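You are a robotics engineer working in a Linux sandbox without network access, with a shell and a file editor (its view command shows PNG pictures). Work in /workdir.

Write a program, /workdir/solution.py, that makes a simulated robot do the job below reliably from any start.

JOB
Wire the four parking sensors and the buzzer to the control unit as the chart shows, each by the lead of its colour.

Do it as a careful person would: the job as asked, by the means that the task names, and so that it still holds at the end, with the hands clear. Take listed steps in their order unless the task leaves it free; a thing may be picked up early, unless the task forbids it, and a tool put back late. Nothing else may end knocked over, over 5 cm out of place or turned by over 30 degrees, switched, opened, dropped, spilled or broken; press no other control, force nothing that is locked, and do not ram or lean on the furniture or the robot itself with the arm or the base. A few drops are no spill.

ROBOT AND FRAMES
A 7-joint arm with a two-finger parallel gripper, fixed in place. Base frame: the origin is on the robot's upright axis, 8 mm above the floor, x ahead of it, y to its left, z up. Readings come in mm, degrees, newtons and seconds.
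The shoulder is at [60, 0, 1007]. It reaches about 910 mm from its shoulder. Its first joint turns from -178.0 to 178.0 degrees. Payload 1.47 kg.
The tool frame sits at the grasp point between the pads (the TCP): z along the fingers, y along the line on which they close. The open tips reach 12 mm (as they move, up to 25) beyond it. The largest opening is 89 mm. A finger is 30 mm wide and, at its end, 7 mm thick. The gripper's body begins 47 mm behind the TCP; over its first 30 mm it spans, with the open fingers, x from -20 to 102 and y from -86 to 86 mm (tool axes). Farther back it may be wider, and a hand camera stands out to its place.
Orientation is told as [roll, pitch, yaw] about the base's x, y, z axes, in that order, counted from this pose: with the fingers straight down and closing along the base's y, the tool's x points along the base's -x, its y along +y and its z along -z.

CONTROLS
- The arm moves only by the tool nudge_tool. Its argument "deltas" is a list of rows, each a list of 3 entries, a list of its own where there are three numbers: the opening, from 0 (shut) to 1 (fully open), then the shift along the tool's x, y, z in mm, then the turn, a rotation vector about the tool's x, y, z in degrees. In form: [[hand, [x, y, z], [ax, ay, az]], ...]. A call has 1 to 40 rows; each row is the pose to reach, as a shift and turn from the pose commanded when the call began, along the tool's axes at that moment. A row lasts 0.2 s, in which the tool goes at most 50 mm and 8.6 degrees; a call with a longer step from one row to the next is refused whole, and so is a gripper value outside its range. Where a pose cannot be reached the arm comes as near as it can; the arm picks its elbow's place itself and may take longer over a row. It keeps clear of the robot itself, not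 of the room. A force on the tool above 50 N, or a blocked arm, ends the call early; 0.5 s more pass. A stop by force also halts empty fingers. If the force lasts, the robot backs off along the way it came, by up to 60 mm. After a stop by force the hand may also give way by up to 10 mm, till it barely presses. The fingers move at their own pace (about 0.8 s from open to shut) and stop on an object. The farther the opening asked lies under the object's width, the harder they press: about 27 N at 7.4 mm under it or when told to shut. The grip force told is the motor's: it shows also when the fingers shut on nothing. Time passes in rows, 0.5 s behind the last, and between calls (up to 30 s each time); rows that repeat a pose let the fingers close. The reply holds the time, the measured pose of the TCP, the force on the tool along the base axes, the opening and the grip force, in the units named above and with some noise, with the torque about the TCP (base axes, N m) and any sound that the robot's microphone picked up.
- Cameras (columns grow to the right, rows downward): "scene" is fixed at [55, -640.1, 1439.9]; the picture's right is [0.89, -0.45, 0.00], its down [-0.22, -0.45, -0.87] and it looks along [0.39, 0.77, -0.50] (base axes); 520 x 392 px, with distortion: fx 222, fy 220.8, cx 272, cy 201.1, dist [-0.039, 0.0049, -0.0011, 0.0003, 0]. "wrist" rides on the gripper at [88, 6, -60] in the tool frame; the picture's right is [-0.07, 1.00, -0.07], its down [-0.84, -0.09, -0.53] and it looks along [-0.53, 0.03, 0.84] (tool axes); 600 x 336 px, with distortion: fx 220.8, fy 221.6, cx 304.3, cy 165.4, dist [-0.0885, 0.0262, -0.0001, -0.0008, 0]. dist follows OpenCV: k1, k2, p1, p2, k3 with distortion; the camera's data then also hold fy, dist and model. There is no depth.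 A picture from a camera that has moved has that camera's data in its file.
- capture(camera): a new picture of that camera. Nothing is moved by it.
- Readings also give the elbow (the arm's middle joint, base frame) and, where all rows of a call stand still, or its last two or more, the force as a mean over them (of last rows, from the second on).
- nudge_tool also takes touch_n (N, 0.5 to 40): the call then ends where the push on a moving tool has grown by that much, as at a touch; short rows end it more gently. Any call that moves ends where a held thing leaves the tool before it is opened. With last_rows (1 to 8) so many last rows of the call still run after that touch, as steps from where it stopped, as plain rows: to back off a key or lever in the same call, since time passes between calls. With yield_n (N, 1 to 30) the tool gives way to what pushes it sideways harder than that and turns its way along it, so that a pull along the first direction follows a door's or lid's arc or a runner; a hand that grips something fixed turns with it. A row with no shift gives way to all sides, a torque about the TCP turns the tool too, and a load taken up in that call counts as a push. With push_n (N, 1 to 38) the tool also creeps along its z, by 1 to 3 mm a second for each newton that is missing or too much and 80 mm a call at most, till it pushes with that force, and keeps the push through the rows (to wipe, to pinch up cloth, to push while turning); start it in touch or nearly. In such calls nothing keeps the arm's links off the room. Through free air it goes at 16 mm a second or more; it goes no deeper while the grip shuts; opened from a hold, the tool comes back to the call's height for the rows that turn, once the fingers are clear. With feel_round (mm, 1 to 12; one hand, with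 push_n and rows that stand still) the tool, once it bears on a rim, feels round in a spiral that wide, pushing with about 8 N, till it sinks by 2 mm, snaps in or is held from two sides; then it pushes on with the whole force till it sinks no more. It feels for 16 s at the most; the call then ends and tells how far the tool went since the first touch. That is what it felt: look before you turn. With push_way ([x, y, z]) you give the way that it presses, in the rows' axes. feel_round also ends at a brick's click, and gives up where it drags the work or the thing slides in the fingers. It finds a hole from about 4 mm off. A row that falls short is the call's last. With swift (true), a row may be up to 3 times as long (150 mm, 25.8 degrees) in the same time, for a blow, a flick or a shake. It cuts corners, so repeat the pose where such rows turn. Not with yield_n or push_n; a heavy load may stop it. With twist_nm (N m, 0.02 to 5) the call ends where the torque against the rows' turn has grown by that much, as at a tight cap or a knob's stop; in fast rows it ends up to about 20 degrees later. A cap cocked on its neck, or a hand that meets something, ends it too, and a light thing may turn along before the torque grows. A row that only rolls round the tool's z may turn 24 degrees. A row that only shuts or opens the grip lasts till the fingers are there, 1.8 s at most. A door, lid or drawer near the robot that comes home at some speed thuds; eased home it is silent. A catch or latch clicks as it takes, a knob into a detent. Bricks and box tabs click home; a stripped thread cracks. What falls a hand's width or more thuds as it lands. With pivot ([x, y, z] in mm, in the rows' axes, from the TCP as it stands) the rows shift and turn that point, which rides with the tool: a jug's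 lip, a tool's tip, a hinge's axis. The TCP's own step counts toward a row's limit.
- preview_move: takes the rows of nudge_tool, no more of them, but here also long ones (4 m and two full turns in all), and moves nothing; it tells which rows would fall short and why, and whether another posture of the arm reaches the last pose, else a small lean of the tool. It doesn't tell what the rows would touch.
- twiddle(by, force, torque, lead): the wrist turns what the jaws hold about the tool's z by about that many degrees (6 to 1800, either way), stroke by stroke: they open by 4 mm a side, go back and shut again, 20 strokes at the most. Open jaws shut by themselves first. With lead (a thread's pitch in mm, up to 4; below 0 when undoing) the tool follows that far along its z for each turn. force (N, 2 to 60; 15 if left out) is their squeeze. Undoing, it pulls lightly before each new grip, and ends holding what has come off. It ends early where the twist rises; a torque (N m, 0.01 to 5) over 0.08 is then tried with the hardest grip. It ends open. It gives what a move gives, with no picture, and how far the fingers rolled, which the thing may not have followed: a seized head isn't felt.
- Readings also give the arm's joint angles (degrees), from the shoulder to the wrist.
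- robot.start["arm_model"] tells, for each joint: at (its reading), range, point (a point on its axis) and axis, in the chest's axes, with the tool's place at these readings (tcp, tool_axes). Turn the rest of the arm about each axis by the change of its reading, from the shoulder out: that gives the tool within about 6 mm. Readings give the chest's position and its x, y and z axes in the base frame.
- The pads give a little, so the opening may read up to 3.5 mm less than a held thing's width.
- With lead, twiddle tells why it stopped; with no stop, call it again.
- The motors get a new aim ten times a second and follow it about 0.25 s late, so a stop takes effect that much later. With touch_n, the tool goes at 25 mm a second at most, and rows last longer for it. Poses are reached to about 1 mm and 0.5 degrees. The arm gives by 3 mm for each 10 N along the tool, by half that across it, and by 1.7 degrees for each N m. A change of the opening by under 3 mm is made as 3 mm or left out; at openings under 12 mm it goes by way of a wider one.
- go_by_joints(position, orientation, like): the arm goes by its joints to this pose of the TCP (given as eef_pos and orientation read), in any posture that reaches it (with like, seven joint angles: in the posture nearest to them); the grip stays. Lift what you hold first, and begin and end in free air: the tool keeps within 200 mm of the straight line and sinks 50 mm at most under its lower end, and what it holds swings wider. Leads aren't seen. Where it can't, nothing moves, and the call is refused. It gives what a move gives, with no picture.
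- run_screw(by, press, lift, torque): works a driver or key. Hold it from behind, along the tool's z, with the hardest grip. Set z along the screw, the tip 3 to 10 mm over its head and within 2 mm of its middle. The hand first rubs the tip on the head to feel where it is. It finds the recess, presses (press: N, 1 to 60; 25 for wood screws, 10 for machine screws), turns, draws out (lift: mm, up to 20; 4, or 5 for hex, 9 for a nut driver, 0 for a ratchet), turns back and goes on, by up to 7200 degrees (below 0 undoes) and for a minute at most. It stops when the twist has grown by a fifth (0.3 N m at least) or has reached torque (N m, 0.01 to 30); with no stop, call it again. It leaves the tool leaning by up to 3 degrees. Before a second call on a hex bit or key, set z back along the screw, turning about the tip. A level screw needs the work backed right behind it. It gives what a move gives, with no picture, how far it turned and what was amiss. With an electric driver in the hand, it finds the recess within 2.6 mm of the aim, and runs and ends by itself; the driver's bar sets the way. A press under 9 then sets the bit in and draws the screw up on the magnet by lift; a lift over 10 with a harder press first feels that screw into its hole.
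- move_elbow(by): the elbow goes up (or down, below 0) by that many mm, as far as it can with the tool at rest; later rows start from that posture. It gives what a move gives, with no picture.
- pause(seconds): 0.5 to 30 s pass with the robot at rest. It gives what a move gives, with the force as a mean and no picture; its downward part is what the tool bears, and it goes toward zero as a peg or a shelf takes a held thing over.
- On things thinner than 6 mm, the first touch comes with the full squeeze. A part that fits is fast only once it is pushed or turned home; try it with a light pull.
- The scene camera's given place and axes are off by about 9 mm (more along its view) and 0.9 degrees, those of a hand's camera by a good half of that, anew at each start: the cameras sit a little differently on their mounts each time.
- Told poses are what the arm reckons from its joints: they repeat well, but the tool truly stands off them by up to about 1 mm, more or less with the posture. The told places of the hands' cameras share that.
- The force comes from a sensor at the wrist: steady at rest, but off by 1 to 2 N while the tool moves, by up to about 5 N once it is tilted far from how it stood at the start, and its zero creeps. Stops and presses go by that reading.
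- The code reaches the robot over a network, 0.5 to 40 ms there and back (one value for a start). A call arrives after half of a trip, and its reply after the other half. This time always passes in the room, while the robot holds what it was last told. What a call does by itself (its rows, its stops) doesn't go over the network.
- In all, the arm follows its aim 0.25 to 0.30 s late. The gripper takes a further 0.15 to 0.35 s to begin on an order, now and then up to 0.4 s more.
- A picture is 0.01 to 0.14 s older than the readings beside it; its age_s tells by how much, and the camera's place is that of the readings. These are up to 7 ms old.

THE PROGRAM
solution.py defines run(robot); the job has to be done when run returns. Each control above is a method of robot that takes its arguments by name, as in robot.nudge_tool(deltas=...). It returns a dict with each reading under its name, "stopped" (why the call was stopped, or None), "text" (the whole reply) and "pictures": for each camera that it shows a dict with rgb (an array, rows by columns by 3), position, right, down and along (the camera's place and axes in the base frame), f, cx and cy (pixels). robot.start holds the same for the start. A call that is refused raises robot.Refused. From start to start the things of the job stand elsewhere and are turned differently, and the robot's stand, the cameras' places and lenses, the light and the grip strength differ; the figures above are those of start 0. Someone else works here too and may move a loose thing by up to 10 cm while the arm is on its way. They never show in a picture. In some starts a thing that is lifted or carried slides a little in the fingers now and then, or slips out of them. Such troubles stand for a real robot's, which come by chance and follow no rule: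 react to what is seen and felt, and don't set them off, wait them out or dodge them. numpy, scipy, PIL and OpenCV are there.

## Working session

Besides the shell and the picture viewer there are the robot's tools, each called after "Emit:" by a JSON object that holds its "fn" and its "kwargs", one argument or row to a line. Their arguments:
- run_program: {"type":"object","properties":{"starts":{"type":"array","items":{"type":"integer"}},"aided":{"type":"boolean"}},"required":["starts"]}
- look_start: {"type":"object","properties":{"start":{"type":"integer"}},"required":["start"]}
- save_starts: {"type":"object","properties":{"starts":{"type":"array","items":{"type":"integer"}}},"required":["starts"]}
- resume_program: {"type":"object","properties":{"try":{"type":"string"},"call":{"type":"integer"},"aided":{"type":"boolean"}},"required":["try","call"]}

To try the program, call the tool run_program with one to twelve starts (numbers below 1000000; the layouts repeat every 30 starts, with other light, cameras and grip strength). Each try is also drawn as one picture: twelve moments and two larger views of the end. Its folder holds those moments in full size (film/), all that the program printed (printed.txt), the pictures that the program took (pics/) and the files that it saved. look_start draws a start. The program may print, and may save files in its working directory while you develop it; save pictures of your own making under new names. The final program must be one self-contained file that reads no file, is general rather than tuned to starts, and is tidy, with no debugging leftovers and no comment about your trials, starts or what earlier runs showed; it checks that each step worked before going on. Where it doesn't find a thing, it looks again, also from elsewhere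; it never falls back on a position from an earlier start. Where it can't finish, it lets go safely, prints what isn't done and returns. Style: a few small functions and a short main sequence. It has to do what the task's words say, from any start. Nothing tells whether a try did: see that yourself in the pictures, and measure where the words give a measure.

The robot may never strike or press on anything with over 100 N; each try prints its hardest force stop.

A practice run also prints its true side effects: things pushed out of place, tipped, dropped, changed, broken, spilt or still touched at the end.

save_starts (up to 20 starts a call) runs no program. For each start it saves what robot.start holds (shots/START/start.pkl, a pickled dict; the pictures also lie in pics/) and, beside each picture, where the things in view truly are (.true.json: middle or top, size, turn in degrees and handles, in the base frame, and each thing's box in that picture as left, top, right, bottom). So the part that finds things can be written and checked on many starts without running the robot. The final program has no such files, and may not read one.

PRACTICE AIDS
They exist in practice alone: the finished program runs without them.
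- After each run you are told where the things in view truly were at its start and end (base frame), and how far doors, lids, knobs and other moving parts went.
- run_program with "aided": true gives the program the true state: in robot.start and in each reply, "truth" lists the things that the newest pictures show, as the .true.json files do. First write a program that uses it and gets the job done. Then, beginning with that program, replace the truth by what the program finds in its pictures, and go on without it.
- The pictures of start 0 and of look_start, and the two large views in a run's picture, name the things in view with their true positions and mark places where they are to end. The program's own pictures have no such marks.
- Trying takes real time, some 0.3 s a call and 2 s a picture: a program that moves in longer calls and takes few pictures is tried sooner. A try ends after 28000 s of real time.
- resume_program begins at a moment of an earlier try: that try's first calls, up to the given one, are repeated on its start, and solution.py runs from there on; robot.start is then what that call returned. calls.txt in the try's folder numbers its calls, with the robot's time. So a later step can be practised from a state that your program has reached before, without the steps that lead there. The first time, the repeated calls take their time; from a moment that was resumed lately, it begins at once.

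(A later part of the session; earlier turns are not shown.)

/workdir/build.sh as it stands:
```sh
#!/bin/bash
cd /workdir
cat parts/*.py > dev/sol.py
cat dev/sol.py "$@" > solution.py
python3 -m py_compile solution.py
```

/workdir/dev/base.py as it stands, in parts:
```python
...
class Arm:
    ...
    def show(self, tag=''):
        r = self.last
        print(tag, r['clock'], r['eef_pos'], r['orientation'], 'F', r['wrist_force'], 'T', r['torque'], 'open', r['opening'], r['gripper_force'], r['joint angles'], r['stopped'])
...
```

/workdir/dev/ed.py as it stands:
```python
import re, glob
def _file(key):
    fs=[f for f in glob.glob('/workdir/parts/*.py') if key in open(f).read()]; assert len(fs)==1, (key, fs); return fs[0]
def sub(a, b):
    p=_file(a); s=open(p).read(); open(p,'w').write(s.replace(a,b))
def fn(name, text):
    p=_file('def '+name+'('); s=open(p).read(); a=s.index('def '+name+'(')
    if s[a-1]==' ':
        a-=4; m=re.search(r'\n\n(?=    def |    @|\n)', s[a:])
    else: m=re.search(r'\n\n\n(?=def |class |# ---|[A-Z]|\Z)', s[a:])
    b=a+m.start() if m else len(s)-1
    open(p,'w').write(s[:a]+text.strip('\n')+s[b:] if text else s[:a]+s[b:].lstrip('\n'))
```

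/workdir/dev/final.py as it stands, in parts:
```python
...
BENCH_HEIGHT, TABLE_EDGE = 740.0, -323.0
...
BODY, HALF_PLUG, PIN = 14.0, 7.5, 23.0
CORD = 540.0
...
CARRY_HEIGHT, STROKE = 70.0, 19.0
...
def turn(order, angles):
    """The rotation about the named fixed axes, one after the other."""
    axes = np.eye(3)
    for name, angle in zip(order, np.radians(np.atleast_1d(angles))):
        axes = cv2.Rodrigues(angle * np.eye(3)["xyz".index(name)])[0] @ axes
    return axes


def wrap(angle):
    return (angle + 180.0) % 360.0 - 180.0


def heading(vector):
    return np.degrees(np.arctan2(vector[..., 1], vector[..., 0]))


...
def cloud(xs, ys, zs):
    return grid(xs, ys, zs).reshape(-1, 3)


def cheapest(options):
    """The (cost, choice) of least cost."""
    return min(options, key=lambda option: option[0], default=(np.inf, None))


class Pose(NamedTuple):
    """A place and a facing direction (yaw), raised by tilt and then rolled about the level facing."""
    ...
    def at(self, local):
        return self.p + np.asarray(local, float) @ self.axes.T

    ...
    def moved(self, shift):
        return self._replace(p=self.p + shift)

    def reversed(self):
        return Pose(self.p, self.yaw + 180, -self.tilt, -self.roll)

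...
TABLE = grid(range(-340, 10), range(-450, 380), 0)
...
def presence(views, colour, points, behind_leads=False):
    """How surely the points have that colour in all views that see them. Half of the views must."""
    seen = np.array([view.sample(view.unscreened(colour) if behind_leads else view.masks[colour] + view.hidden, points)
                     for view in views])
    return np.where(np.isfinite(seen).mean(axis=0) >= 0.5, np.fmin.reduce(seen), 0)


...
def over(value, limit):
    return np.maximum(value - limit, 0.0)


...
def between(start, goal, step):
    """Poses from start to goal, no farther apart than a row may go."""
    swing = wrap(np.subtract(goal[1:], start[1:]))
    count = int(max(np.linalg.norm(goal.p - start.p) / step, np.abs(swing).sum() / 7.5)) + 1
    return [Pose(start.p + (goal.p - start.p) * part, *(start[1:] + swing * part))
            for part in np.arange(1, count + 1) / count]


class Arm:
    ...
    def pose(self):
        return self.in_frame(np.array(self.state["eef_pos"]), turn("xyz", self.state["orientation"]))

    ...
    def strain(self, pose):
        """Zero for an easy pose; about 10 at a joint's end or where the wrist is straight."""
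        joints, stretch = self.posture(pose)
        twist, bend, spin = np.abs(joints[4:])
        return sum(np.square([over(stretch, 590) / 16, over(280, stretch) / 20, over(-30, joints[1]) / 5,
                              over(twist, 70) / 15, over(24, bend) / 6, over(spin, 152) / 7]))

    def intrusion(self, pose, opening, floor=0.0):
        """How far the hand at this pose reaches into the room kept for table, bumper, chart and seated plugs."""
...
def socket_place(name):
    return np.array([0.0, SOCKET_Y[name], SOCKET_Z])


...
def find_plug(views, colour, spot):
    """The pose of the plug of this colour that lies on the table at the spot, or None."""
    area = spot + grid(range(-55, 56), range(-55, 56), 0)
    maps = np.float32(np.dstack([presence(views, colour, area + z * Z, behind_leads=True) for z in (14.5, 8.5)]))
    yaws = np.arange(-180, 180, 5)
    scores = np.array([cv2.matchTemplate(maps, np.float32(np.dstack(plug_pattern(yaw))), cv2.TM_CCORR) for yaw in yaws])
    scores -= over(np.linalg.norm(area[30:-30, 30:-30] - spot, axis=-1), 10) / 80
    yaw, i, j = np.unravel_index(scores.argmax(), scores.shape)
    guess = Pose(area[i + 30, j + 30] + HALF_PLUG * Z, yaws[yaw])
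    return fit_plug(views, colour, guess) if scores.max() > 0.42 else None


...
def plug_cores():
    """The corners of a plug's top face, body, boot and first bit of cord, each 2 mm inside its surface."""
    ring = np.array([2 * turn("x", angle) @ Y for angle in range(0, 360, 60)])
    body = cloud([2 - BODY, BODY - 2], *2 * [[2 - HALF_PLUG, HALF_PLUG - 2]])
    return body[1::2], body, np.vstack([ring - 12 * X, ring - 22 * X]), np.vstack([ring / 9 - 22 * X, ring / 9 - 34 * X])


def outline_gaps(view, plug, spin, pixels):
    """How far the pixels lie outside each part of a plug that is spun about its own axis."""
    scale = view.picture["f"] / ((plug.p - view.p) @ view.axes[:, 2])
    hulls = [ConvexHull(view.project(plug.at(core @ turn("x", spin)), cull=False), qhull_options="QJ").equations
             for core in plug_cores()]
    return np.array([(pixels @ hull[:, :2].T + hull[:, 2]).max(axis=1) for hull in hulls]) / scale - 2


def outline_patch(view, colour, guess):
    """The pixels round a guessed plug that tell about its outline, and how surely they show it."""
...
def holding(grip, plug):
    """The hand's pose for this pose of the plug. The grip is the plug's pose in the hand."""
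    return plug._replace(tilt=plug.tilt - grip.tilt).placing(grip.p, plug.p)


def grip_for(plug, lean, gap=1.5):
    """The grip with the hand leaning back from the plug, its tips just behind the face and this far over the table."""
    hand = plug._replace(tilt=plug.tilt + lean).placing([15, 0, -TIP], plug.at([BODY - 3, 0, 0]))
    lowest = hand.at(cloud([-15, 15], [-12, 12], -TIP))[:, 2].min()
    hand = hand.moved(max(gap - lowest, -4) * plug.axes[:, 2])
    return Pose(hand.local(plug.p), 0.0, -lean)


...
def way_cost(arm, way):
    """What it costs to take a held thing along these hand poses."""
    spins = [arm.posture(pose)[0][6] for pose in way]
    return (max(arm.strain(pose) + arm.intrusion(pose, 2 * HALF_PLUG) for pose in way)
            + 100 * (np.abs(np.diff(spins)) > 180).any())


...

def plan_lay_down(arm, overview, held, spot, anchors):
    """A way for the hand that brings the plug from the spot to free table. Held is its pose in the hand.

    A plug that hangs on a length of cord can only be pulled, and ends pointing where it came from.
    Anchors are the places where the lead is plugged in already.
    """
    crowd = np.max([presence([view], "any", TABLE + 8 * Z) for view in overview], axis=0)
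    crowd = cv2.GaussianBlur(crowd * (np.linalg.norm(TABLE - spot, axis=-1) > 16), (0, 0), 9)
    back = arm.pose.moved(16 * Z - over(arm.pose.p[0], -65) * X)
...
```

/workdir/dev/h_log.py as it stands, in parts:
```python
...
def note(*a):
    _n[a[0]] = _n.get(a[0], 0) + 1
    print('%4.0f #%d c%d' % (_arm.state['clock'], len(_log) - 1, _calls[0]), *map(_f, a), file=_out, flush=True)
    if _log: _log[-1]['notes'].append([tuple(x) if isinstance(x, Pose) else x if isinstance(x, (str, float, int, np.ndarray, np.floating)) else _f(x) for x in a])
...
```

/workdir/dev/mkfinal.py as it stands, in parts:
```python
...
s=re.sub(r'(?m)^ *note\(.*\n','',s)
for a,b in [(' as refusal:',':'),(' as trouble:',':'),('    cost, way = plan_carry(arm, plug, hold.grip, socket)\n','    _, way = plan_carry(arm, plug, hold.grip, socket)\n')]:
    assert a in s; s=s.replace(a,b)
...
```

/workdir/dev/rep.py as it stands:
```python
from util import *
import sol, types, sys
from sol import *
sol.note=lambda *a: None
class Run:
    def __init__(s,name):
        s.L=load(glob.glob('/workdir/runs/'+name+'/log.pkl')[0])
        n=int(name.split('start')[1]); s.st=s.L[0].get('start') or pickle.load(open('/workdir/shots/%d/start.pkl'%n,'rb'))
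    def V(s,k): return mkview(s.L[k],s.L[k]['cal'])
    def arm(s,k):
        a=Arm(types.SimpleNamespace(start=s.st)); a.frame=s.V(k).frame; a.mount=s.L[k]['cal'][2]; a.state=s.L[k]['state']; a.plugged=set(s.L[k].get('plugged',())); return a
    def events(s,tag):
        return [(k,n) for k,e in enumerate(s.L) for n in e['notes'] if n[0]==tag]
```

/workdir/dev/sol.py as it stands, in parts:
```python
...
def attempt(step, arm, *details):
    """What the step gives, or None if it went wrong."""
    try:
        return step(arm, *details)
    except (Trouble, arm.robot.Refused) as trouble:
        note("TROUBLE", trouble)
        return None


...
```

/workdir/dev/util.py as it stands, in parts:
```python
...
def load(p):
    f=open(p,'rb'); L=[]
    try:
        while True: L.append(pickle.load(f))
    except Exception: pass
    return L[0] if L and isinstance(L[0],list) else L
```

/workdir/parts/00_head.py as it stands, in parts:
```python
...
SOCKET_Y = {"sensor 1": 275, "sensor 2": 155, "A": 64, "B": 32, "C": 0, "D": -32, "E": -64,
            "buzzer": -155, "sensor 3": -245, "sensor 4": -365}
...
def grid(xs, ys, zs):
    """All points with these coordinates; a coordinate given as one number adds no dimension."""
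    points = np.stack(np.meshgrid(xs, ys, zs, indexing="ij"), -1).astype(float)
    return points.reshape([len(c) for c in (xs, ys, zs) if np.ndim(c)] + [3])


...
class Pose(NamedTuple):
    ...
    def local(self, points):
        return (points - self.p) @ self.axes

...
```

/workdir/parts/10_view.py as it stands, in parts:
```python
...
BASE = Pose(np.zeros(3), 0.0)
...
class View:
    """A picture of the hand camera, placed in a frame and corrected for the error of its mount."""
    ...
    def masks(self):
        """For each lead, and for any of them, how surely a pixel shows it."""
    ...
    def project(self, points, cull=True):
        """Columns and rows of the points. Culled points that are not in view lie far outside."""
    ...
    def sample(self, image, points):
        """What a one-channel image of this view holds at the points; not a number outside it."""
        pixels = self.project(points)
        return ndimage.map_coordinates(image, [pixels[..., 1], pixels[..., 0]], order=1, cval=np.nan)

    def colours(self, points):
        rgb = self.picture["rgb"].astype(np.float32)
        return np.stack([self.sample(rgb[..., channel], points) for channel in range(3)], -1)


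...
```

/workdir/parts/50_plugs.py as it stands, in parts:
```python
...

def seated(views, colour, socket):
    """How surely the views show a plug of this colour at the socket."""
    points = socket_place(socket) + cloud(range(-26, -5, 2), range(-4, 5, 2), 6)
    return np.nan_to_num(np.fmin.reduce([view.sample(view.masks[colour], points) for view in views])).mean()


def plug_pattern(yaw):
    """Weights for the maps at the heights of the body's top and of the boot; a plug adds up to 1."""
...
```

```bash
cd /workdir/dev; cp sol.py sol_old.py; python3 - <<'EOF'
from ed import *
fn('plan_lay_down','''
def crowding(overview, spot):
    """A map of how thickly the leads lie on the table, leaving out the plug at the spot."""
    crowd = np.max([presence([view], "any", TABLE + 8 * Z) for view in overview], axis=0)
    return cv2.GaussianBlur(crowd * (np.linalg.norm(TABLE - spot, axis=-1) > 16), (0, 0), 9)


def place_costs(crowd, places, yaw):
    """What speaks against each place for a plug: leads round it or under its cord, the bumper, the table's edge."""
    room = np.vstack([cloud([-10, 12], [-16, 0, 16], 0), cloud(range(-135, -30, 20), 0, 0)])
    busy = ndimage.map_coordinates(crowd, (places[:, None] + room @ turn("z", yaw).T - TABLE[0, 0]).T[:2], order=1)
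    return (8 * busy[:6].sum(axis=0) + 12 * np.square(busy[6:]).sum(axis=0)
            + over(places[:, 0], -85) / 20 + over(-220, places[:, 0]) / 15)


def plan_lay_down(arm, overview, held, spot, anchors):
    """A way for the hand that brings the plug from the spot to free table. Held is its pose in the hand.

    A plug that hangs on a length of cord can only be pulled, and ends pointing where it came from.
    Anchors are the places where the lead is plugged in already.
    """
    back = arm.pose.moved(16 * Z - over(arm.pose.p[0], -65) * X)
    start = back.moved(over(CARRY_HEIGHT, back.p[2]) * Z)
    crowd, places, options = crowding(overview, spot), cloud(range(-260, -45, 10), range(-330, 241, 10), 0), []
    for swing in range(-80, 81, 20):
        yaw = start.yaw + held.yaw + swing
        shifts = (places - start._replace(yaw=start.yaw + swing).at(held.p)) * [1, 1, 0]
        costs = (place_costs(crowd, places, yaw) + abs(np.linalg.norm(spot - places, axis=1) - 50) / 20
                 + (swing / 45) ** 2 + np.square(shifts / 120).sum(axis=1)
                 + over(abs(held.p[0]), 30) / 30 * (wrap(heading(spot - places) - yaw) / 35) ** 2)
        for anchor in anchors:
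            costs += over(np.linalg.norm(start.p + shifts - anchor, axis=1), CORD - abs(held.p[0]))
        for pick in costs.argsort()[:20]:
            end = Pose(start.p + shifts[pick], start.yaw + swing, start.tilt)
            plug = Pose(places[pick] + HALF_PLUG * Z, yaw)
            later = holding(grip_for(plug, 12), plug)
            now = way_cost(arm, between(start, end, 60)) + arm.intrusion(end, 42) + over(TABLE_EDGE, end.p[0]) / 10
            options.append((costs[pick] + now + arm.strain(later) + arm.intrusion(later, 50), (back, start, end)))
    return cheapest(options)[1]
''')
fn('fit_plug','''
def outline_errors(patches, colour, values):
    """How a plug's outline misses the patches. The values are its place, yaw, tilt, spin, and the outline's swell.

    A plug mostly lies flat, but its cord can hold it tilted or on an edge. Shaded white may not show.
    """
    plug, spin, swell = Pose(values[:3], *values[3:5]), values[5], values[6]
    lift = plug.at(plug_cores()[1] @ turn("x", spin))[:, 2].min() - 2
    misses = [[8 * swell, 5 * np.tanh(lift / 2), 2 * np.tanh(plug.tilt / 3)]]
    for view, pixels, seen in patches:
        top, body, boot, cord = 0.5 - 0.5 * np.tanh(outline_gaps(view, plug, spin, pixels) - swell)
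        whole = np.max([body, boot, cord], axis=0)
        shade = over(whole, np.max([top, boot, cord, seen], axis=0))
        misses.append(whole - seen - 0.75 * shade * (colour == "white"))
    return np.concatenate(misses)


def fit_plug(views, colour, guess):
    """The pose near the guess, either way round, whose outline fits the views; None if none does."""
    patches = [outline_patch(view, colour, guess) for view in views]
    errors = partial(outline_errors, patches, colour)
    slopes = partial(approx_fprime, f=errors, epsilon=0.01)
    fits = [least_squares(errors, [*plug.p, plug.yaw, plug.tilt, spin, 0], slopes,
                          x_scale=[1, 1, 1, 4, 4, 12, 0.5], ftol=3e-3, max_nfev=12)
            for plug in (guess, guess.reversed()) for spin in (0, 40)]
    fit = min(fits, key=lambda fit: fit.cost)
    misfits = np.split(fit.fun[3:] ** 2, np.cumsum([len(seen) for _, _, seen in patches[:-1]]))
    misfit = max(misses.sum() / (len(misses) + 50) for misses in misfits)
    note("fit", misfit, fit.x)
    return Pose(fit.x[:3], wrap(fit.x[3]), fit.x[4]) if misfit < 0.13 else None
''')
sub('''    return body[1::2], body, np.vstack([ring - 12 * X, ring - 22 * X]), np.vstack([ring / 9 - 22 * X, ring / 9 - 34 * X])
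''','''    boot, cord = np.vstack([ring - 12 * X, ring - 22 * X]), np.vstack([ring / 9 - 22 * X, ring / 9 - 34 * X])
    return body[1::2], body, boot, cord
''')
EOF
cd ..; ./build.sh dev/h_log.py; cd dev; python3 mkfinal.py; cat > t41.py <<'EOF'
from rep import *
import sol_old, final
sol_old.note=lambda *a:None
R=Run('023_start84')
for k,n in R.events('CONNECT')[:5]:
    vs=[R.V(j) for j in (k-2,k-1,k)]; ov=[R.V(k-4),R.V(k-3)]; arm=R.arm(k+1)
    a,b=[m.find_plug(vs,n[1],n[3]) for m in (sol_old,final)]
    c,d=[m.plan_lay_down(arm,ov,Pose(np.array([60.,0,0]),0),n[3],[socket_place('B')])[-1] for m in (sol_old,final)]
    print(np.abs(a.p-b.p).max(),a.yaw-b.yaw,np.abs(c.p-d.p).max())
EOF
python3 t41.py; grep -n -B3 -A2 "^# -----" final.py | grep -c "^[0-9]*-$"; sed -n '/^def check_sockets/,$p' final.py
```

```text
big plan_lay_down 23
unused def run
unused def __init__
unused def __init__
1128 lines
0.0 0.0 0.0
0.0 0.0 0.0
0.0 0.0 0.0
0.0 0.0 0.0
0.0 0.0 0.0
30
def check_sockets(arm, chart):
    """Strike off the plugged sockets that do not show a plug of their colour."""
    views = look_down(arm, aim=-95)
    arm.plugged &= {socket for colour in chart for socket in chart[colour] if seated(views, colour, socket) > 0.3}


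def work_on(arm, chart, goes):
    """Have one go at a loose plug. Where none is left, check the sockets."""
    overview = look_down(arm)
    job = plan_next(overview, chart, arm.plugged, goes)
    if job:
        goes[job[0]].append(job[1])
        connect(arm, overview, chart, *job)
    if job is None or arm.plugged == set(SOCKET_Y):
        check_sockets(arm, chart)


def attempt(step, arm, *details):
    """What the step gives, or None if it went wrong."""
    try:
        return step(arm, *details)
    except (Trouble, arm.robot.Refused):
        return None


def run(robot):
    arm, chart, goes = Arm(robot), None, defaultdict(list)
    arm.grip(RESTING)
    for _ in range(4):
        chart = chart or attempt(survey, arm)
    for _ in range(MOST_GOES if chart else 0):
        attempt(work_on, arm, chart, goes)
        attempt(free_hand, arm)
        if arm.plugged == set(SOCKET_Y):
            return
    print("Not done: no lead is plugged into", ", ".join(sorted(set(SOCKET_Y) - arm.plugged)))
```

```bash
cd /workdir; grep -h " seated" runs/02[0-3]_start*/log.txt | grep -oE "[A-Z0-9r]=[0-9.]+" | sort -t= -k2 -n | head -12 | tr '\n' ' '; echo; sed -n '481,486p' runs/023_start73/calls.txt | cut -c1-200; grep -h HEARD runs/02[0-3]_start*/log.txt | cut -d' ' -f4- | sort | uniq -c | head; grep -h CHART runs/02[0-3]_start*/log.txt | wc -l
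```

```text
3=0.36 3=0.41 4=0.44 4=0.53 4=0.54 4=0.61 4=0.61 3=0.62 3=0.64 4=0.65 2=0.69 3=0.69 
481 801.9 s nudge_tool
482 805.5 s nudge_tool
483 806.4 s nudge_tool
484 807.4 s nudge_tool
485 813.5 s nudge_tool
486 814.5 s pause
3
```

```bash
cd /workdir/dev; cat > t42.py <<'EOF'
from rep import *
chart={'red':('sensor 1','B'),'yellow':('sensor 2','D'),'green':('sensor 3','A'),'blue':('sensor 4','E'),'white':('buzzer','C')}
tiles=[]; P=[]; N=[]
def vals(views,c,s):
    pts=socket_place(s)+cloud(range(-26,-5,2),range(-4,5,2),6)
    a=np.array([v.sample(v.masks[c],pts) for v in views])
    m=np.nan_to_num(np.fmin.reduce(a))
    return m.mean(), np.percentile(m,75), np.nan_to_num(np.nanmean(a))
for d in sorted(glob.glob('/workdir/runs/02[0-3]_start*')):
    name=d.split('/')[-1]; R=Run(name); ev=R.events('seated')
    if not ev: continue
    k=ev[-1][0]; vs=[R.V(k-1),R.V(k)]
    for c in chart:
        for s in chart[c]:
            if s not in R.L[k]['plugged']: continue
            x=vals(vs,c,s); P.append(x)
            if x[0]<0.54:
                print(name,s,np.round(x,2))
                for v in vs:
                    u=v.project(socket_place(s)-14*X); im=cv2.resize(cv2.getRectSubPix(v.picture['rgb'],(64,64),tuple(map(float,u))),(192,192))[...,::-1]; tiles.append(im)
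    for k,n in R.events('CONNECT')[1:10:4]:
        vs=[R.V(k-4),R.V(k-3)]
        N+=[vals(vs,c,s) for c in chart for s in chart[c] if s not in R.L[k]['plugged']]
print(np.sort(P,0)[:4].T.round(2)); print(np.sort(N,0)[-6:].T.round(2),len(N))
cv2.imwrite('../v/a.png',np.hstack(tiles))
EOF
python3 -W ignore t42.py
```

```text
021_start23 sensor 3 [0.36 0.74 0.6 ]
022_start17 sensor 4 [0.44 0.56 0.65]
022_start28 sensor 3 [0.41 0.84 0.68]
022_start28 sensor 4 [0.53 0.65 0.69]
022_start29 sensor 4 [0.54 0.76 0.63]
[[0.36 0.41 0.44 0.53]
 [0.56 0.65 0.68 0.72]
 [0.6  0.63 0.65 0.67]]
[[0.14 0.14 0.14 0.17 0.18 0.23]
 [0.2  0.21 0.34 0.44 0.46 0.63]
 [0.16 0.17 0.18 0.18 0.23 0.25]] 624
```

View /workdir/v/a.png

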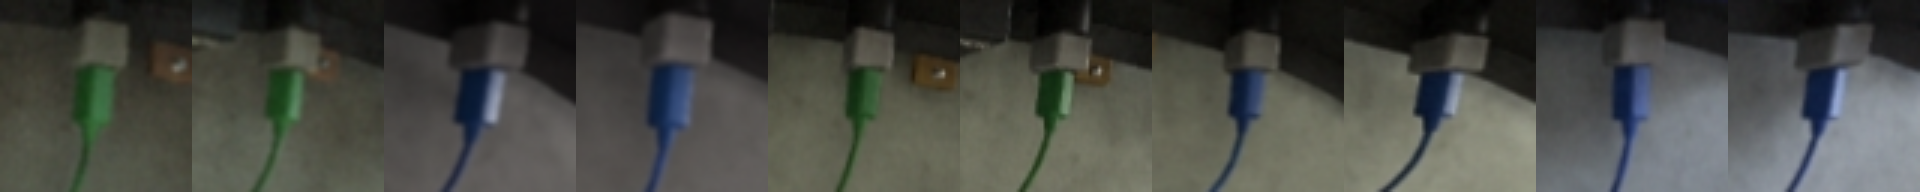

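```bash
cd /workdir/dev; python3 - <<'EOF'
from ed import *
fn('seated','''
def seated(views, colour, socket):
    """How surely the views show a plug of this colour at the socket. Its top may shine, so its side counts too."""
    points = socket_place(socket) + grid(range(-26, -5, 2), range(-4, 5, 2), [-3, 6])
    seen = [view.sample(view.masks[colour], points).max(axis=-1) for view in views]
    return np.nan_to_num(np.fmin.reduce(seen)).mean()
''')
sub('''    except (Trouble, arm.robot.Refused) as trouble:
        note("TROUBLE", trouble)
''','''    except (Trouble, arm.robot.Refused) as trouble:
        note("TROUBLE", trouble)
        print("A step did not work:", trouble)
''')
s=open('t42.py').read()
s=s.replace('return m.mean(), np.percentile(m,75), np.nan_to_num(np.nanmean(a))','return m.mean(), seated(views,c,s)')
open('t42.py','w').write(s)
s=open('mkfinal.py').read().replace("(' as trouble:',':'),",''); open('mkfinal.py','w').write(s)
EOF
cd ..; ./build.sh dev/h_log.py; cd dev; python3 -W ignore t42.py | tail -4
```

```text
[[0.36 0.41 0.44 0.53]
 [0.72 0.72 0.73 0.74]]
[[0.14 0.14 0.14 0.17 0.18 0.23]
 [0.16 0.17 0.17 0.17 0.18 0.23]] 624
```

```bash
cd /workdir; sed -i 's/seated(views, colour, socket) > 0.3}/seated(views, colour, socket) > 0.45}/' parts/80_main.py; ./build.sh dev/h_log.py; cd dev; python3 mkfinal.py; cp final.py ../solution.py; cd ..; python3 -m py_compile solution.py; grep -nE "note\(|open\(|pickle|truth|print\(" solution.py
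```

```text
big plan_lay_down 23
unused def run
unused def __init__
unused def __init__
1130 lines
1116:        print("A step did not work:", trouble)
1130:    print("Not done: no lead is plugged into", ", ".join(sorted(set(SOCKET_Y) - arm.plugged)))
```

Emit:
{"fn": "run_program", "kwargs": {
  "starts": [121,123,125,127,128,130,131,132,133,138,143,144]
}}

```text
start 121: the program ran to its end; ended at 903 s after 534 calls; force stops 0; side effects: none; picture: runs/024_start121/film.png
truly, at the start (base frame, mm): red lead middle [541.0, -366.0, 733.0]; red plug middle [389.0, -431.0, 738.0], turned 111.0 degrees; red plug middle [454.0, -499.0, 738.0], turned -108.0 degrees; yellow lead middle [453.0, -588.0, 735.0]; yellow plug middle [329.0, -552.0, 739.0], turned 124.0 degrees; yellow plug middle [295.0, -592.0, 738.0], turned -146.0 degrees; green lead middle [25.0, -504.0, 737.0]; green plug middle [179.0, -533.0, 738.0], turned -121.0 degrees; green plug middle [151.0, -602.0, 738.0], turned -140.0 degrees; blue lead middle [56.0, -482.0, 736.0]; blue plug middle [205.0, -425.0, 738.0], turned 133.0 degrees; blue plug middle [216.0, -465.0, 738.0], turned 137.0 degrees; white lead middle [460.0, -338.0, 735.0]; white plug middle [336.0, -405.0, 739.0], turned 174.0 degrees; white plug middle [294.0, -352.0, 738.0], turned 119.0 degrees
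truly, at the end (base frame, mm): red lead middle [464.0, -471.0, 748.0]; red plug middle [331.0, -611.0, 776.0], turned 6.0 degrees; red plug middle [573.0, -617.0, 775.0], turned 174.0 degrees; yellow lead middle [361.0, -476.0, 745.0]; yellow plug middle [453.0, -614.0, 776.0], turned 176.0 degrees; yellow plug middle [266.0, -609.0, 776.0], turned 160.0 degrees; green lead middle [193.0, -561.0, 757.0]; green plug middle [54.0, -604.0, 776.0], turned -2.0 degrees; green plug middle [362.0, -612.0, 776.0], turned -1.0 degrees; blue lead middle [119.0, -556.0, 758.0]; blue plug middle [235.0, -608.0, 776.0], turned -147.0 degrees; blue plug middle [-66.0, -601.0, 776.0], turned -4.0 degrees; white lead middle [229.0, -467.0, 747.0]; white plug middle [299.0, -610.0, 775.0], turned 82.0 degrees; white plug middle [143.0, -606.0, 775.0], turned 14.0 degrees

start 123: the program ran to its end; ended at 1138 s after 683 calls; force stops 0; side effects: none; picture: runs/024_start123/film.png
truly, at the start (base frame, mm): red lead middle [584.0, 60.0, 736.0]; red plug middle [528.0, -112.0, 739.0], turned 92.0 degrees; red plug middle [581.0, -68.0, 741.0], turned -122.0 degrees; yellow lead middle [619.0, 106.0, 735.0]; yellow plug middle [611.0, -46.0, 739.0], turned -91.0 degrees; yellow plug middle [682.0, -49.0, 739.0], turned 134.0 degrees; green lead middle [644.0, -329.0, 735.0]; green plug middle [627.0, -171.0, 739.0], turned -102.0 degrees; green plug middle [669.0, -170.0, 739.0], turned -164.0 degrees; blue lead middle [570.0, -289.0, 736.0]; blue plug middle [483.0, -137.0, 739.0], turned 34.0 degrees; blue plug middle [531.0, -158.0, 739.0], turned 30.0 degrees; white lead middle [457.0, -9.0, 734.0]; white plug middle [400.0, -179.0, 739.0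], turned 62.0 degrees; white plug middle [454.0, -145.0, 739.0], turned -77.0 degrees
truly, at the end (base frame, mm): red lead middle [588.0, 47.0, 768.0]; red plug middle [697.0, -39.0, 776.0], turned 89.0 degrees; red plug middle [722.0, 203.0, 777.0], turned 88.0 degrees; yellow lead middle [588.0, 41.0, 750.0]; yellow plug middle [709.0, 84.0, 776.0], turned 93.0 degrees; yellow plug middle [690.0, -102.0, 777.0], turned -96.0 degrees; green lead middle [613.0, -207.0, 756.0]; green plug middle [668.0, -314.0, 776.0], turned 61.0 degrees; green plug middle [700.0, -7.0, 777.0], turned 85.0 degrees; blue lead middle [593.0, -287.0, 749.0]; blue plug middle [687.0, -134.0, 777.0], turned 87.0 degrees; blue plug middle [655.0, -434.0, 777.0], turned -99.0 degrees; white lead middle [538.0, -135.0, 745.0]; white plug middle [693.0, -70.0, 776.0], turned 83.0 degrees; white plug middle [677.0, -225.0, 777.0], turned -92.0 degrees
A step did not work: something is in the hand's way
A step did not work: something is in the hand's way
A step did not work: something is in the hand's way
A step did not work: something is in the hand's way

start 125: the program ran to its end; ended at 1015 s after 584 calls; force stops 0; side effects: none; picture: runs/024_start125/film.png
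truly, at the start (base frame, mm): red lead middle [410.0, 619.0, 747.0]; red plug middle [398.0, 472.0, 751.0], turned -114.0 degrees; red plug middle [428.0, 460.0, 751.0], turned 112.0 degrees; yellow lead middle [512.0, 488.0, 746.0]; yellow plug middle [550.0, 319.0, 751.0], turned -157.0 degrees; yellow plug middle [549.0, 358.0, 751.0], turned -8.0 degrees; green lead middle [573.0, 123.0, 746.0]; green plug middle [498.0, 251.0, 751.0], turned -98.0 degrees; green plug middle [551.0, 283.0, 751.0], turned 47.0 degrees; blue lead middle [362.0, 189.0, 746.0]; blue plug middle [310.0, 364.0, 751.0], turned 143.0 degrees; blue plug middle [412.0, 321.0, 751.0], turned -121.0 degrees; white lead middle [359.0, 502.0, 746.0]; white plug middle [365.0, 365.0, 751.0], turned -96.0 degrees; white plug middle [456.0, 363.0, 751.0], turned 22.0 degrees
truly, at the end (base frame, mm): red lead middle [446.0, 530.0, 763.0]; red plug middle [565.0, 412.0, 788.0], turned 107.0 degrees; red plug middle [554.0, 654.0, 788.0], turned -87.0 degrees; yellow lead middle [431.0, 439.0, 755.0]; yellow plug middle [568.0, 348.0, 788.0], turned -170.0 degrees; yellow plug middle [560.0, 534.0, 788.0], turned -92.0 degrees; green lead middle [446.0, 289.0, 759.0]; green plug middle [577.0, 135.0, 788.0], turned 87.0 degrees; green plug middle [563.0, 444.0, 788.0], turned -66.0 degrees; blue lead middle [470.0, 181.0, 766.0]; blue plug middle [569.0, 316.0, 788.0], turned -175.0 degrees; blue plug middle [583.0, 15.0, 788.0], turned 89.0 degrees; white lead middle [421.0, 290.0, 760.0]; white plug middle [573.0, 225.0, 788.0], turned 180.0 degrees; white plug middle [566.0, 380.0, 788.0], turned 172.0 degrees

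start 127: the program ran to its end; ended at 776 s after 456 calls; force stops 0; side effects: none; picture: runs/024_start127/film.png
truly, at the start (base frame, mm): red lead middle [348.0, 482.0, 739.0]; yellow lead middle [442.0, 440.0, 756.0]; yellow plug middle [452.0, 285.0, 744.0], turned 150.0 degrees; yellow plug middle [492.0, 297.0, 744.0], turned 97.0 degrees; green lead middle [691.0, 95.0, 739.0]; green plug middle [545.0, 142.0, 744.0], turned -45.0 degrees; green plug middle [551.0, 185.0, 744.0], turned 147.0 degrees; blue lead middle [467.0, 6.0, 739.0]; blue plug middle [402.0, 154.0, 744.0], turned -178.0 degrees; blue plug middle [443.0, 161.0, 744.0], turned -39.0 degrees; white lead middle [240.0, 337.0, 739.0]; white plug middle [307.0, 213.0, 744.0], turned -103.0 degrees; white plug middle [347.0, 204.0, 744.0], turned 160.0 degrees
truly, at the end (base frame, mm): red lead middle [341.0, 471.0, 753.0]; red plug middle [351.0, 560.0, 781.0], turned 173.0 degrees; red plug middle [502.0, 371.0, 781.0], turned 129.0 degrees; yellow lead middle [370.0, 397.0, 758.0]; yellow plug middle [426.0, 467.0, 781.0], turned 132.0 degrees; yellow plug middle [543.0, 321.0, 781.0], turned 129.0 degrees; green lead middle [490.0, 204.0, 754.0]; green plug middle [676.0, 155.0, 781.0], turned 51.0 degrees; green plug middle [483.0, 396.0, 781.0], turned 131.0 degrees; blue lead middle [552.0, 94.0, 751.0]; blue plug middle [563.0, 296.0, 781.0], turned 128.0 degrees; blue plug middle [751.0, 62.0, 781.0], turned 46.0 degrees; white lead middle [459.0, 191.0, 754.0]; white plug middle [523.0, 346.0, 781.0], turned 136.0 degrees; white plug middle [620.0, 225.0, 781.0], turned 56.0 degrees

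start 128: the program ran to its end; ended at 981 s after 560 calls; force stops 0; side effects: none; picture: runs/024_start128/film.png
truly, at the start (base frame, mm): red lead middle [508.0, 562.0, 744.0]; red plug middle [406.0, 426.0, 749.0], turned 166.0 degrees; red plug middle [522.0, 400.0, 749.0], turned -33.0 degrees; yellow lead middle [576.0, 478.0, 745.0]; yellow plug middle [548.0, 329.0, 749.0], turned -106.0 degrees; yellow plug middle [575.0, 315.0, 749.0], turned 118.0 degrees; green lead middle [528.0, 107.0, 744.0]; green plug middle [508.0, 273.0, 749.0], turned 133.0 degrees; green plug middle [549.0, 251.0, 749.0], turned -141.0 degrees; blue lead middle [446.0, 58.0, 744.0]; blue plug middle [434.0, 179.0, 749.0], turned -87.0 degrees; blue plug middle [473.0, 242.0, 749.0], turned 72.0 degrees; white lead middle [316.0, 394.0, 726.0]; white plug middle [331.0, 237.0, 749.0], turned -161.0 degrees; white plug middle [371.0, 251.0, 749.0], turned -159.0 degrees
truly, at the end (base frame, mm): red lead middle [489.0, 449.0, 756.0]; red plug middle [617.0, 312.0, 786.0], turned 90.0 degrees; red plug middle [645.0, 553.0, 786.0], turned -99.0 degrees; yellow lead middle [483.0, 359.0, 756.0]; yellow plug middle [631.0, 434.0, 786.0], turned -108.0 degrees; yellow plug middle [610.0, 248.0, 786.0], turned 172.0 degrees; green lead middle [497.0, 213.0, 767.0]; green plug middle [621.0, 343.0, 787.0], turned -162.0 degrees; green plug middle [585.0, 37.0, 786.0], turned 80.0 degrees; blue lead middle [483.0, 104.0, 763.0]; blue plug middle [571.0, -83.0, 786.0], turned 79.0 degrees; blue plug middle [606.0, 216.0, 787.0], turned -144.0 degrees; white lead middle [524.0, 178.0, 778.0]; white plug middle [596.0, 126.0, 786.0], turned -82.0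 degrees; white plug middle [613.0, 280.0, 786.0], turned -96.0 degrees
A step did not work: the fingers did not get it

start 130: the program ran to its end; ended at 1373 s after 855 calls; force stops 0; side effects: none; picture: runs/024_start130/film.png
truly, at the start (base frame, mm): red lead middle [554.0, -7.0, 748.0]; red plug middle [516.0, -136.0, 751.0], turned -67.0 degrees; red plug middle [556.0, -180.0, 751.0], turned -95.0 degrees; yellow lead middle [606.0, 37.0, 747.0]; yellow plug middle [569.0, -118.0, 751.0], turned -96.0 degrees; yellow plug middle [610.0, -124.0, 751.0], turned 85.0 degrees; green lead middle [568.0, -382.0, 746.0]; green plug middle [551.0, -226.0, 751.0], turned 50.0 degrees; green plug middle [608.0, -226.0, 751.0], turned -161.0 degrees; blue lead middle [499.0, -440.0, 747.0]; blue plug middle [398.0, -321.0, 751.0], turned -25.0 degrees; blue plug middle [513.0, -267.0, 751.0], turned -55.0 degrees; white lead middle [461.0, -70.0, 746.0]; white plug middle [354.0, -194.0, 751.0], turned -95.0 degrees; white plug middle [409.0, -207.0, 751.0], turned -48.0 degrees
truly, at the end (base frame, mm): red lead middle [536.0, -35.0, 759.0]; red plug middle [651.0, 102.0, 788.0], turned 94.0 degrees; red plug middle [641.0, -140.0, 788.0], turned 89.0 degrees; yellow lead middle [534.0, -79.0, 770.0]; yellow plug middle [644.0, -17.0, 788.0], turned 88.0 degrees; yellow plug middle [640.0, -204.0, 788.0], turned -93.0 degrees; green lead middle [524.0, -259.0, 762.0]; green plug middle [632.0, -417.0, 788.0], turned -5.0 degrees; green plug middle [643.0, -108.0, 788.0], turned 87.0 degrees; blue lead middle [496.0, -386.0, 759.0]; blue plug middle [638.0, -236.0, 788.0], turned 86.0 degrees; blue plug middle [627.0,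 -537.0, 788.0], turned -91.0 degrees; white lead middle [600.0, -262.0, 760.0]; white plug middle [641.0, -172.0, 788.0], turned 90.0 degrees; white plug middle [635.0, -327.0, 788.0], turned 42.0 degrees
A step did not work: stopped in row 3: the force on the tool changed by as much as was asked; the commanded pose now lies on the row's line, as far along as the tool got
A step did not work: the fingers did not get it
A step did not work: stopped in row 4: the force on the tool changed by as much as was asked; the commanded pose now lies on the row's line, as far along as the tool got
A step did not work: something is in the hand's way
A step did not work: stopped in row 9: the force on the tool changed by as much as was asked; the commanded pose now lies on the row's line, as far along as the tool got
A step did not work: the held thing left the tool; the commanded pose is now the measured one
A step did not work: there is no room to take the lead
A step did not work: there is no room to take the lead
A step did not work: there is no room to take the lead
A step did not work: there is no room to take the lead
A step did not work: there is no room to take the lead
A step did not work: there is no room to take the lead
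A step did not work: stopped in row 1: the force on the tool changed by as much as was asked; the commanded pose now lies on the row's line, as far along as the tool got
A step did not work: the fingers did not get it

start 131: the program ran to its end; ended at 798 s after 467 calls; force stops 0; side effects: none; picture: runs/024_start131/film.png
truly, at the start (base frame, mm): red lead middle [468.0, 534.0, 740.0]; red plug middle [385.0, 406.0, 744.0], turned -146.0 degrees; red plug middle [439.0, 379.0, 744.0], turned -137.0 degrees; yellow lead middle [484.0, 476.0, 739.0]; yellow plug middle [460.0, 327.0, 744.0], turned 32.0 degrees; yellow plug middle [499.0, 314.0, 744.0], turned 104.0 degrees; green lead middle [453.0, 52.0, 741.0]; green plug middle [456.0, 229.0, 744.0], turned -100.0 degrees; green plug middle [525.0, 177.0, 744.0], turned -167.0 degrees; blue lead middle [424.0, 68.0, 739.0]; blue plug middle [362.0, 220.0, 744.0], turned -136.0 degrees; blue plug middle [416.0, 218.0, 744.0], turned 131.0 degrees; white lead middle [241.0, 428.0, 739.0]; white plug middle [258.0, 267.0, 744.0], turned 162.0 degrees; white plug middle [353.0, 309.0, 744.0], turned -106.0 degrees
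truly, at the end (base frame, mm): red lead middle [402.0, 468.0, 771.0]; red plug middle [529.0, 335.0, 781.0], turned 1.0 degrees; red plug middle [511.0, 577.0, 781.0], turned -84.0 degrees; yellow lead middle [390.0, 363.0, 752.0]; yellow plug middle [520.0, 458.0, 781.0], turned -172.0 degrees; yellow plug middle [534.0, 271.0, 781.0], turned -161.0 degrees; green lead middle [494.0, 174.0, 761.0]; green plug middle [550.0, 59.0, 781.0], turned 93.0 degrees; green plug middle [527.0, 367.0, 782.0], turned -164.0 degrees; blue lead middle [457.0, 87.0, 768.0]; blue plug middle [536.0, 239.0, 782.0], turned -155.0 degrees; blue plug middle [558.0, -61.0, 782.0], turned 98.0 degrees; white lead middle [385.0, 221.0, 753.0]; white plug middle [543.0, 148.0, 781.0], turned 103.0 degrees; white plug middle [532.0, 303.0, 781.0], turned -142.0 degrees

start 132: the program ran to its end; ended at 1207 s after 702 calls; force stops 0; side effects: none; picture: runs/024_start132/film.png
truly, at the start (base frame, mm): red lead middle [686.0, 74.0, 743.0]; red plug middle [569.0, 4.0, 748.0], turned 125.0 degrees; red plug middle [544.0, -26.0, 748.0], turned -62.0 degrees; yellow lead middle [602.0, -121.0, 766.0]; yellow plug middle [638.0, -105.0, 749.0], turned 125.0 degrees; yellow plug middle [627.0, -149.0, 748.0], turned -45.0 degrees; green lead middle [291.0, -390.0, 743.0]; green plug middle [393.0, -259.0, 748.0], turned -136.0 degrees; green plug middle [435.0, -329.0, 748.0], turned 179.0 degrees; blue lead middle [305.0, -173.0, 743.0]; blue plug middle [472.0, -70.0, 748.0], turned 73.0 degrees; blue plug middle [434.0, -200.0, 748.0], turned 147.0 degrees; white lead middle [517.0, 53.0, 743.0]; white plug middle [371.0, -11.0, 748.0], turned -164.0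 degrees; white plug middle [387.0, -32.0, 748.0], turned -103.0 degrees
truly, at the end (base frame, mm): red lead middle [583.0, -31.0, 758.0]; red plug middle [583.0, -202.0, 786.0], turned 33.0 degrees; red plug middle [760.0, -36.0, 786.0], turned -27.0 degrees; yellow lead middle [568.0, -139.0, 764.0]; yellow plug middle [535.0, -246.0, 786.0], turned 45.0 degrees; yellow plug middle [672.0, -118.0, 786.0], turned 43.0 degrees; green lead middle [432.0, -217.0, 765.0]; green plug middle [380.0, -391.0, 786.0], turned 36.0 degrees; green plug middle [606.0, -180.0, 786.0], turned 143.0 degrees; blue lead middle [366.0, -261.0, 765.0]; blue plug middle [512.0, -267.0, 786.0], turned -139.0 degrees; blue plug middle [292.0, -473.0, 786.0], turned 6.0 degrees; white lead middle [403.0, -169.0, 768.0]; white plug middle [559.0, -224.0, 786.0], turned 154.0 degrees; white plug middle [446.0, -330.0, 786.0], turned 48.0 degrees
A step did not work: stopped in row 1: the held thing left the tool; the commanded pose is now the measured one
A step did not work: something is in the hand's way

start 133: the program ran to its end; ended at 1138 s after 661 calls; force stops 0; side effects: none; picture: runs/024_start133/film.png
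truly, at the start (base frame, mm): red lead middle [525.0, -389.0, 745.0]; red plug middle [378.0, -319.0, 749.0], turned 167.0 degrees; red plug middle [372.0, -360.0, 749.0], turned 168.0 degrees; yellow lead middle [443.0, -368.0, 744.0]; yellow plug middle [297.0, -431.0, 748.0], turned -78.0 degrees; yellow plug middle [318.0, -467.0, 748.0], turned -154.0 degrees; green lead middle [-33.0, -460.0, 744.0]; green plug middle [134.0, -451.0, 748.0], turned -157.0 degrees; green plug middle [104.0, -485.0, 748.0], turned -119.0 degrees; blue lead middle [24.0, -271.0, 744.0]; blue plug middle [214.0, -275.0, 748.0], turned 18.0 degrees; blue plug middle [126.0, -342.0, 748.0], turned -155.0 degrees; white lead middle [414.0, -244.0, 744.0]; white plug middle [271.0, -319.0, 748.0], turned 71.0 degrees; white plug middle [298.0, -351.0, 748.0], turned 36.0 degrees
truly, at the end (base frame, mm): red lead middle [441.0, -347.0, 759.0]; red plug middle [332.0, -496.0, 786.0], turned 160.0 degrees; red plug middle [575.0, -482.0, 786.0], turned 179.0 degrees; yellow lead middle [340.0, -363.0, 758.0]; yellow plug middle [455.0, -489.0, 786.0], turned 81.0 degrees; yellow plug middle [269.0, -499.0, 786.0], turned 13.0 degrees; green lead middle [211.0, -405.0, 764.0]; green plug middle [56.0, -508.0, 785.0], turned -161.0 degrees; green plug middle [364.0, -494.0, 785.0], turned -41.0 degrees; blue lead middle [124.0, -420.0, 785.0]; blue plug middle [236.0, -501.0, 786.0], turned 151.0 degrees; blue plug middle [-63.0, -517.0, 786.0], turned 1.0 degrees; white lead middle [261.0, -360.0, 756.0]; white plug middle [146.0, -506.0, 786.0], turned 6.0 degrees; white plug middle [300.0, -497.0, 786.0], turned 74.0 degrees
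A step did not work: the fingers did not get it
A step did not work: stopped in row 7: the force on the tool changed by as much as was asked; the commanded pose now lies on the row's line, as far along as the tool got
A step did not work: something is in the hand's way
A step did not work: stopped in row 4: the force on the tool changed by as much as was asked; the commanded pose now lies on the row's line, as far along as the tool got
A step did not work: stopped in row 33: the force on the tool changed by as much as was asked; the commanded pose now lies on the row's line, as far along as the tool got

start 138: the program ran to its end; ended at 796 s after 473 calls; force stops 0; side effects: none; picture: runs/024_start138/film.png
truly, at the start (base frame, mm): red lead middle [590.0, -174.0, 748.0]; red plug middle [443.0, -137.0, 749.0], turned 93.0 degrees; red plug middle [423.0, -187.0, 749.0], turned 65.0 degrees; yellow lead middle [611.0, -212.0, 760.0]; yellow plug middle [452.0, -274.0, 749.0], turned -44.0 degrees; yellow plug middle [498.0, -275.0, 749.0], turned -59.0 degrees; green lead middle [287.0, -393.0, 746.0]; green plug middle [419.0, -302.0, 749.0], turned 165.0 degrees; green plug middle [432.0, -370.0, 749.0], turned -16.0 degrees; blue lead middle [273.0, -406.0, 746.0]; blue plug middle [302.0, -250.0, 749.0], turned 161.0 degrees; blue plug middle [342.0, -261.0, 749.0], turned 135.0 degrees; white lead middle [564.0, 64.0, 744.0]; white plug middle [431.0, -56.0, 749.0], turned -34.0 degrees; white plug middle [550.0, -90.0, 749.0], turned -72.0 degrees
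truly, at the end (base frame, mm): red lead middle [621.0, -147.0, 762.0]; red plug middle [531.0, -283.0, 786.0], turned -141.0 degrees; red plug middle [719.0, -129.0, 786.0], turned -49.0 degrees; yellow lead middle [574.0, -182.0, 769.0]; yellow plug middle [626.0, -205.0, 786.0], turned -89.0 degrees; yellow plug middle [481.0, -323.0, 786.0], turned -142.0 degrees; green lead middle [367.0, -344.0, 763.0]; green plug middle [316.0, -458.0, 786.0], turned 36.0 degrees; green plug middle [556.0, -262.0, 786.0], turned -140.0 degrees; blue lead middle [334.0, -375.0, 758.0]; blue plug middle [456.0, -344.0, 786.0], turned 44.0 degrees; blue plug middle [223.0, -533.0, 786.0], turned 16.0 degrees; white lead middle [436.0, -222.0, 762.0]; white plug middle [386.0, -401.0, 786.0], turned 40.0 degrees; white plug middle [506.0, -303.0, 786.0], turned 41.0 degrees

start 143: the program ran to its end; ended at 1078 s after 628 calls; force stops 0; side effects: none; picture: runs/024_start143/film.png
truly, at the start (base frame, mm): red lead middle [773.0, 173.0, 742.0]; red plug middle [644.0, 52.0, 746.0], turned -107.0 degrees; red plug middle [765.0, 19.0, 746.0], turned -56.0 degrees; yellow lead middle [755.0, 32.0, 758.0]; yellow plug middle [613.0, -27.0, 746.0], turned -115.0 degrees; yellow plug middle [661.0, -84.0, 746.0], turned 113.0 degrees; green lead middle [453.0, -255.0, 741.0]; green plug middle [544.0, -128.0, 746.0], turned -6.0 degrees; green plug middle [576.0, -154.0, 746.0], turned -86.0 degrees; blue lead middle [297.0, -92.0, 740.0]; blue plug middle [451.0, -49.0, 746.0], turned -74.0 degrees; blue plug middle [457.0, -92.0, 746.0], turned -76.0 degrees; white lead middle [608.0, 115.0, 741.0]; white plug middle [436.0, 53.0, 746.0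], turned 73.0 degrees; white plug middle [503.0, 35.0, 746.0], turned 114.0 degrees
truly, at the end (base frame, mm): red lead middle [679.0, 107.0, 754.0]; red plug middle [853.0, 106.0, 783.0], turned -134.0 degrees; red plug middle [687.0, -70.0, 783.0], turned 169.0 degrees; yellow lead middle [679.0, 56.0, 757.0]; yellow plug middle [771.0, 19.0, 783.0], turned 126.0 degrees; yellow plug middle [642.0, -117.0, 782.0], turned 48.0 degrees; green lead middle [509.0, -70.0, 755.0]; green plug middle [496.0, -272.0, 783.0], turned 42.0 degrees; green plug middle [708.0, -48.0, 784.0], turned 164.0 degrees; blue lead middle [444.0, -172.0, 761.0]; blue plug middle [620.0, -140.0, 784.0], turned 168.0 degrees; blue plug middle [413.0, -359.0, 783.0], turned 40.0 degrees; white lead middle [620.0, -65.0, 779.0]; white plug middle [664.0, -94.0, 784.0], turned -58.0 degrees; white plug middle [558.0, -205.0, 783.0], turned 79.0 degrees
A step did not work: stopped in row 19: the force on the tool changed by as much as was asked; the commanded pose now lies on the row's line, as far along as the tool got

start 144: the program ran to its end; ended at 1000 s after 612 calls; force stops 0; side effects: none; picture: runs/024_start144/film.png
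truly, at the start (base frame, mm): red lead middle [408.0, 307.0, 753.0]; red plug middle [476.0, 166.0, 756.0], turned -142.0 degrees; red plug middle [550.0, 214.0, 756.0], turned -155.0 degrees; yellow lead middle [340.0, 441.0, 751.0]; yellow plug middle [450.0, 302.0, 756.0], turned 134.0 degrees; yellow plug middle [466.0, 403.0, 756.0], turned -18.0 degrees; green lead middle [727.0, 45.0, 751.0]; green plug middle [618.0, 116.0, 756.0], turned -10.0 degrees; green plug middle [614.0, 169.0, 756.0], turned 24.0 degrees; blue lead middle [508.0, -85.0, 750.0]; blue plug middle [481.0, 75.0, 756.0], turned -17.0 degrees; blue plug middle [539.0, 66.0, 756.0], turned -13.0 degrees; white lead middle [179.0, 328.0, 751.0]; white plug middle [332.0, 198.0, 756.0], turned -159.0 degrees; white plug middle [278.0, 309.0, 756.0], turned -47.0 degrees
truly, at the end (base frame, mm): red lead middle [366.0, 395.0, 801.0]; red plug middle [359.0, 524.0, 793.0], turned 129.0 degrees; red plug middle [510.0, 336.0, 793.0], turned 127.0 degrees; yellow lead middle [469.0, 284.0, 782.0]; yellow plug middle [551.0, 286.0, 793.0], turned -50.0 degrees; yellow plug middle [434.0, 431.0, 793.0], turned 132.0 degrees; green lead middle [502.0, 165.0, 762.0]; green plug middle [685.0, 120.0, 793.0], turned 54.0 degrees; green plug middle [491.0, 360.0, 793.0], turned 128.0 degrees; blue lead middle [562.0, 58.0, 764.0]; blue plug middle [572.0, 261.0, 793.0], turned 127.0 degrees; blue plug middle [761.0, 27.0, 793.0], turned 62.0 degrees; white lead middle [466.0, 171.0, 775.0]; white plug middle [629.0, 190.0, 793.0], turned -63.0 degrees; white plug middle [531.0, 311.0, 793.0], turned 133.0 degrees
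A step did not work: stopped in row 19: the force on the tool changed by as much as was asked; the commanded pose now lies on the row's line, as far along as the tool got
```

```bash
cd /workdir; ls runs/024_start133/pics | tail -4; ls runs/024_start133/pics | wc -l; ls runs/024_start133/film | tail -3; cat runs/024_start133/pics/$(ls runs/024_start133/pics | grep json | tail -1) | tr -d ' \n' | cut -c1-500; echo; cd dev; cat > t43.py <<'EOF'
from rep import *
for d in sorted(glob.glob('/workdir/runs/02[0-2]_start*')):
    name=d.split('/')[-1]; R=Run(name); out={}
    for k in (len(R.L)-2,len(R.L)-1):
        v=R.V(k)
        for t in R.L[k]['truth']:
            if 'plug' in t['name']:
                p=v.frame.local(np.array(t['centre']))
                if p[2]>35: out[min(SOCKET_Y,key=lambda s:abs(SOCKET_Y[s]-p[1]))]=p[0]
    y=np.array([SOCKET_Y[s] for s in out]); x=np.array(list(out.values())); r=x-np.polyval(np.polyfit(y,x,1),y)
    print(name[:3]+'/'+name[9:],'%.1f %.1f %s'%(np.median(x),r.min(),list(out)[r.argmin()][-1]),end=' | ')
EOF
python3 t43.py
```

```text
714_wrist.json
714_wrist.png
717_wrist.json
717_wrist.png
234
09_863s.png
10_1010s.png
11_1138s.png
{"position":[179.3,-412.6,1181.0],"right":[-0.9985,0.0123,0.0535],"down":[0.0195,0.9908,0.134],"along":[-0.0513,0.1349,-0.9896],"f":233.9,"cx":300.7,"cy":175.0,"fy":234.6,"dist":[-0.0978,0.0415,-0.0001,0.0031,0],"model":"radial","age_s":0.028}

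020/1 -13.9 -0.3 D | 020/18 -13.5 -0.2 A | 020/23 -14.0 -0.7 C | 020/26 -13.0 -0.3 3 | 020/3 -14.3 -0.5 2 | 020/5 -13.0 -0.5 1 | 020/7 -13.6 -0.4 B | 020/8 -13.6 -0.4 C | 021/10 -13.2 -0.4 D | 021/11 -13.8 -0.4 C | 021/12 -13.6 -1.4 3 | 021/13 -13.3 -0.5 3 | 021/14 -13.1 -0.3 1 | 021/16 -13.7 -0.5 B | 021/23 -14.1 -0.4 2 | 021/5 -13.1 -0.4 C | 022/17 -13.9 -0.4 2 | 022/19 -13.6 -1.0 C | 022/20 -13.5 -0.6 4 | 022/21 -13.4 -0.5 A | 022/22 -13.6 -0.6 A | 022/24 -13.7 -0.6 A | 022/25 -13.4 -1.0 3 | 022/27 -13.9 -0.2 A | 022/28 -13.2 -0.6 B | 022/29 -13.2 -0.5 3 | 
```

```bash
cd /workdir/dev; cat > t44.py <<'EOF'
from rep import *
import json
def pics(name):
    for f in sorted(glob.glob('/workdir/runs/%s/pics/*wrist.json'%name)):
        j=json.load(open(f)); j['file']=f; yield j
rows=[]
for name,p,yaw in (('024_start133',[56,-511,786],-86.9),('024_start130',[646.5,-17,788],-2.2)):
    P=Pose(np.array(p,float),yaw); t=[]
    for j in pics(name):
        v=View(j,BASE,np.zeros(6)); u=v.project(P.p); l=P.local(v.p)
        if 20<u[0]<580 and 15<u[1]<320 and abs(l[1])<170 and l[0]>-150 and l[2]>300:
            j['rgb']=cv2.imread(j['file'][:-4]+'png')
            im=np.ascontiguousarray(np.nan_to_num(v.colours(P.at(grid(np.arange(40,-35,-.4),np.arange(25,-25,-.4),7.5)))).astype(np.uint8))
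            im=cv2.convertScaleAbs(im,alpha=1.5); cv2.putText(im,j['file'].split('/')[-1][:3],(2,12),0,.4,(0,255,255)); t.append(im)
    rows.append(np.hstack(t[-12:]))
cv2.imwrite('../v/a.png',np.vstack(rows))
EOF
python3 t44.py
```

```text
(no output)
```

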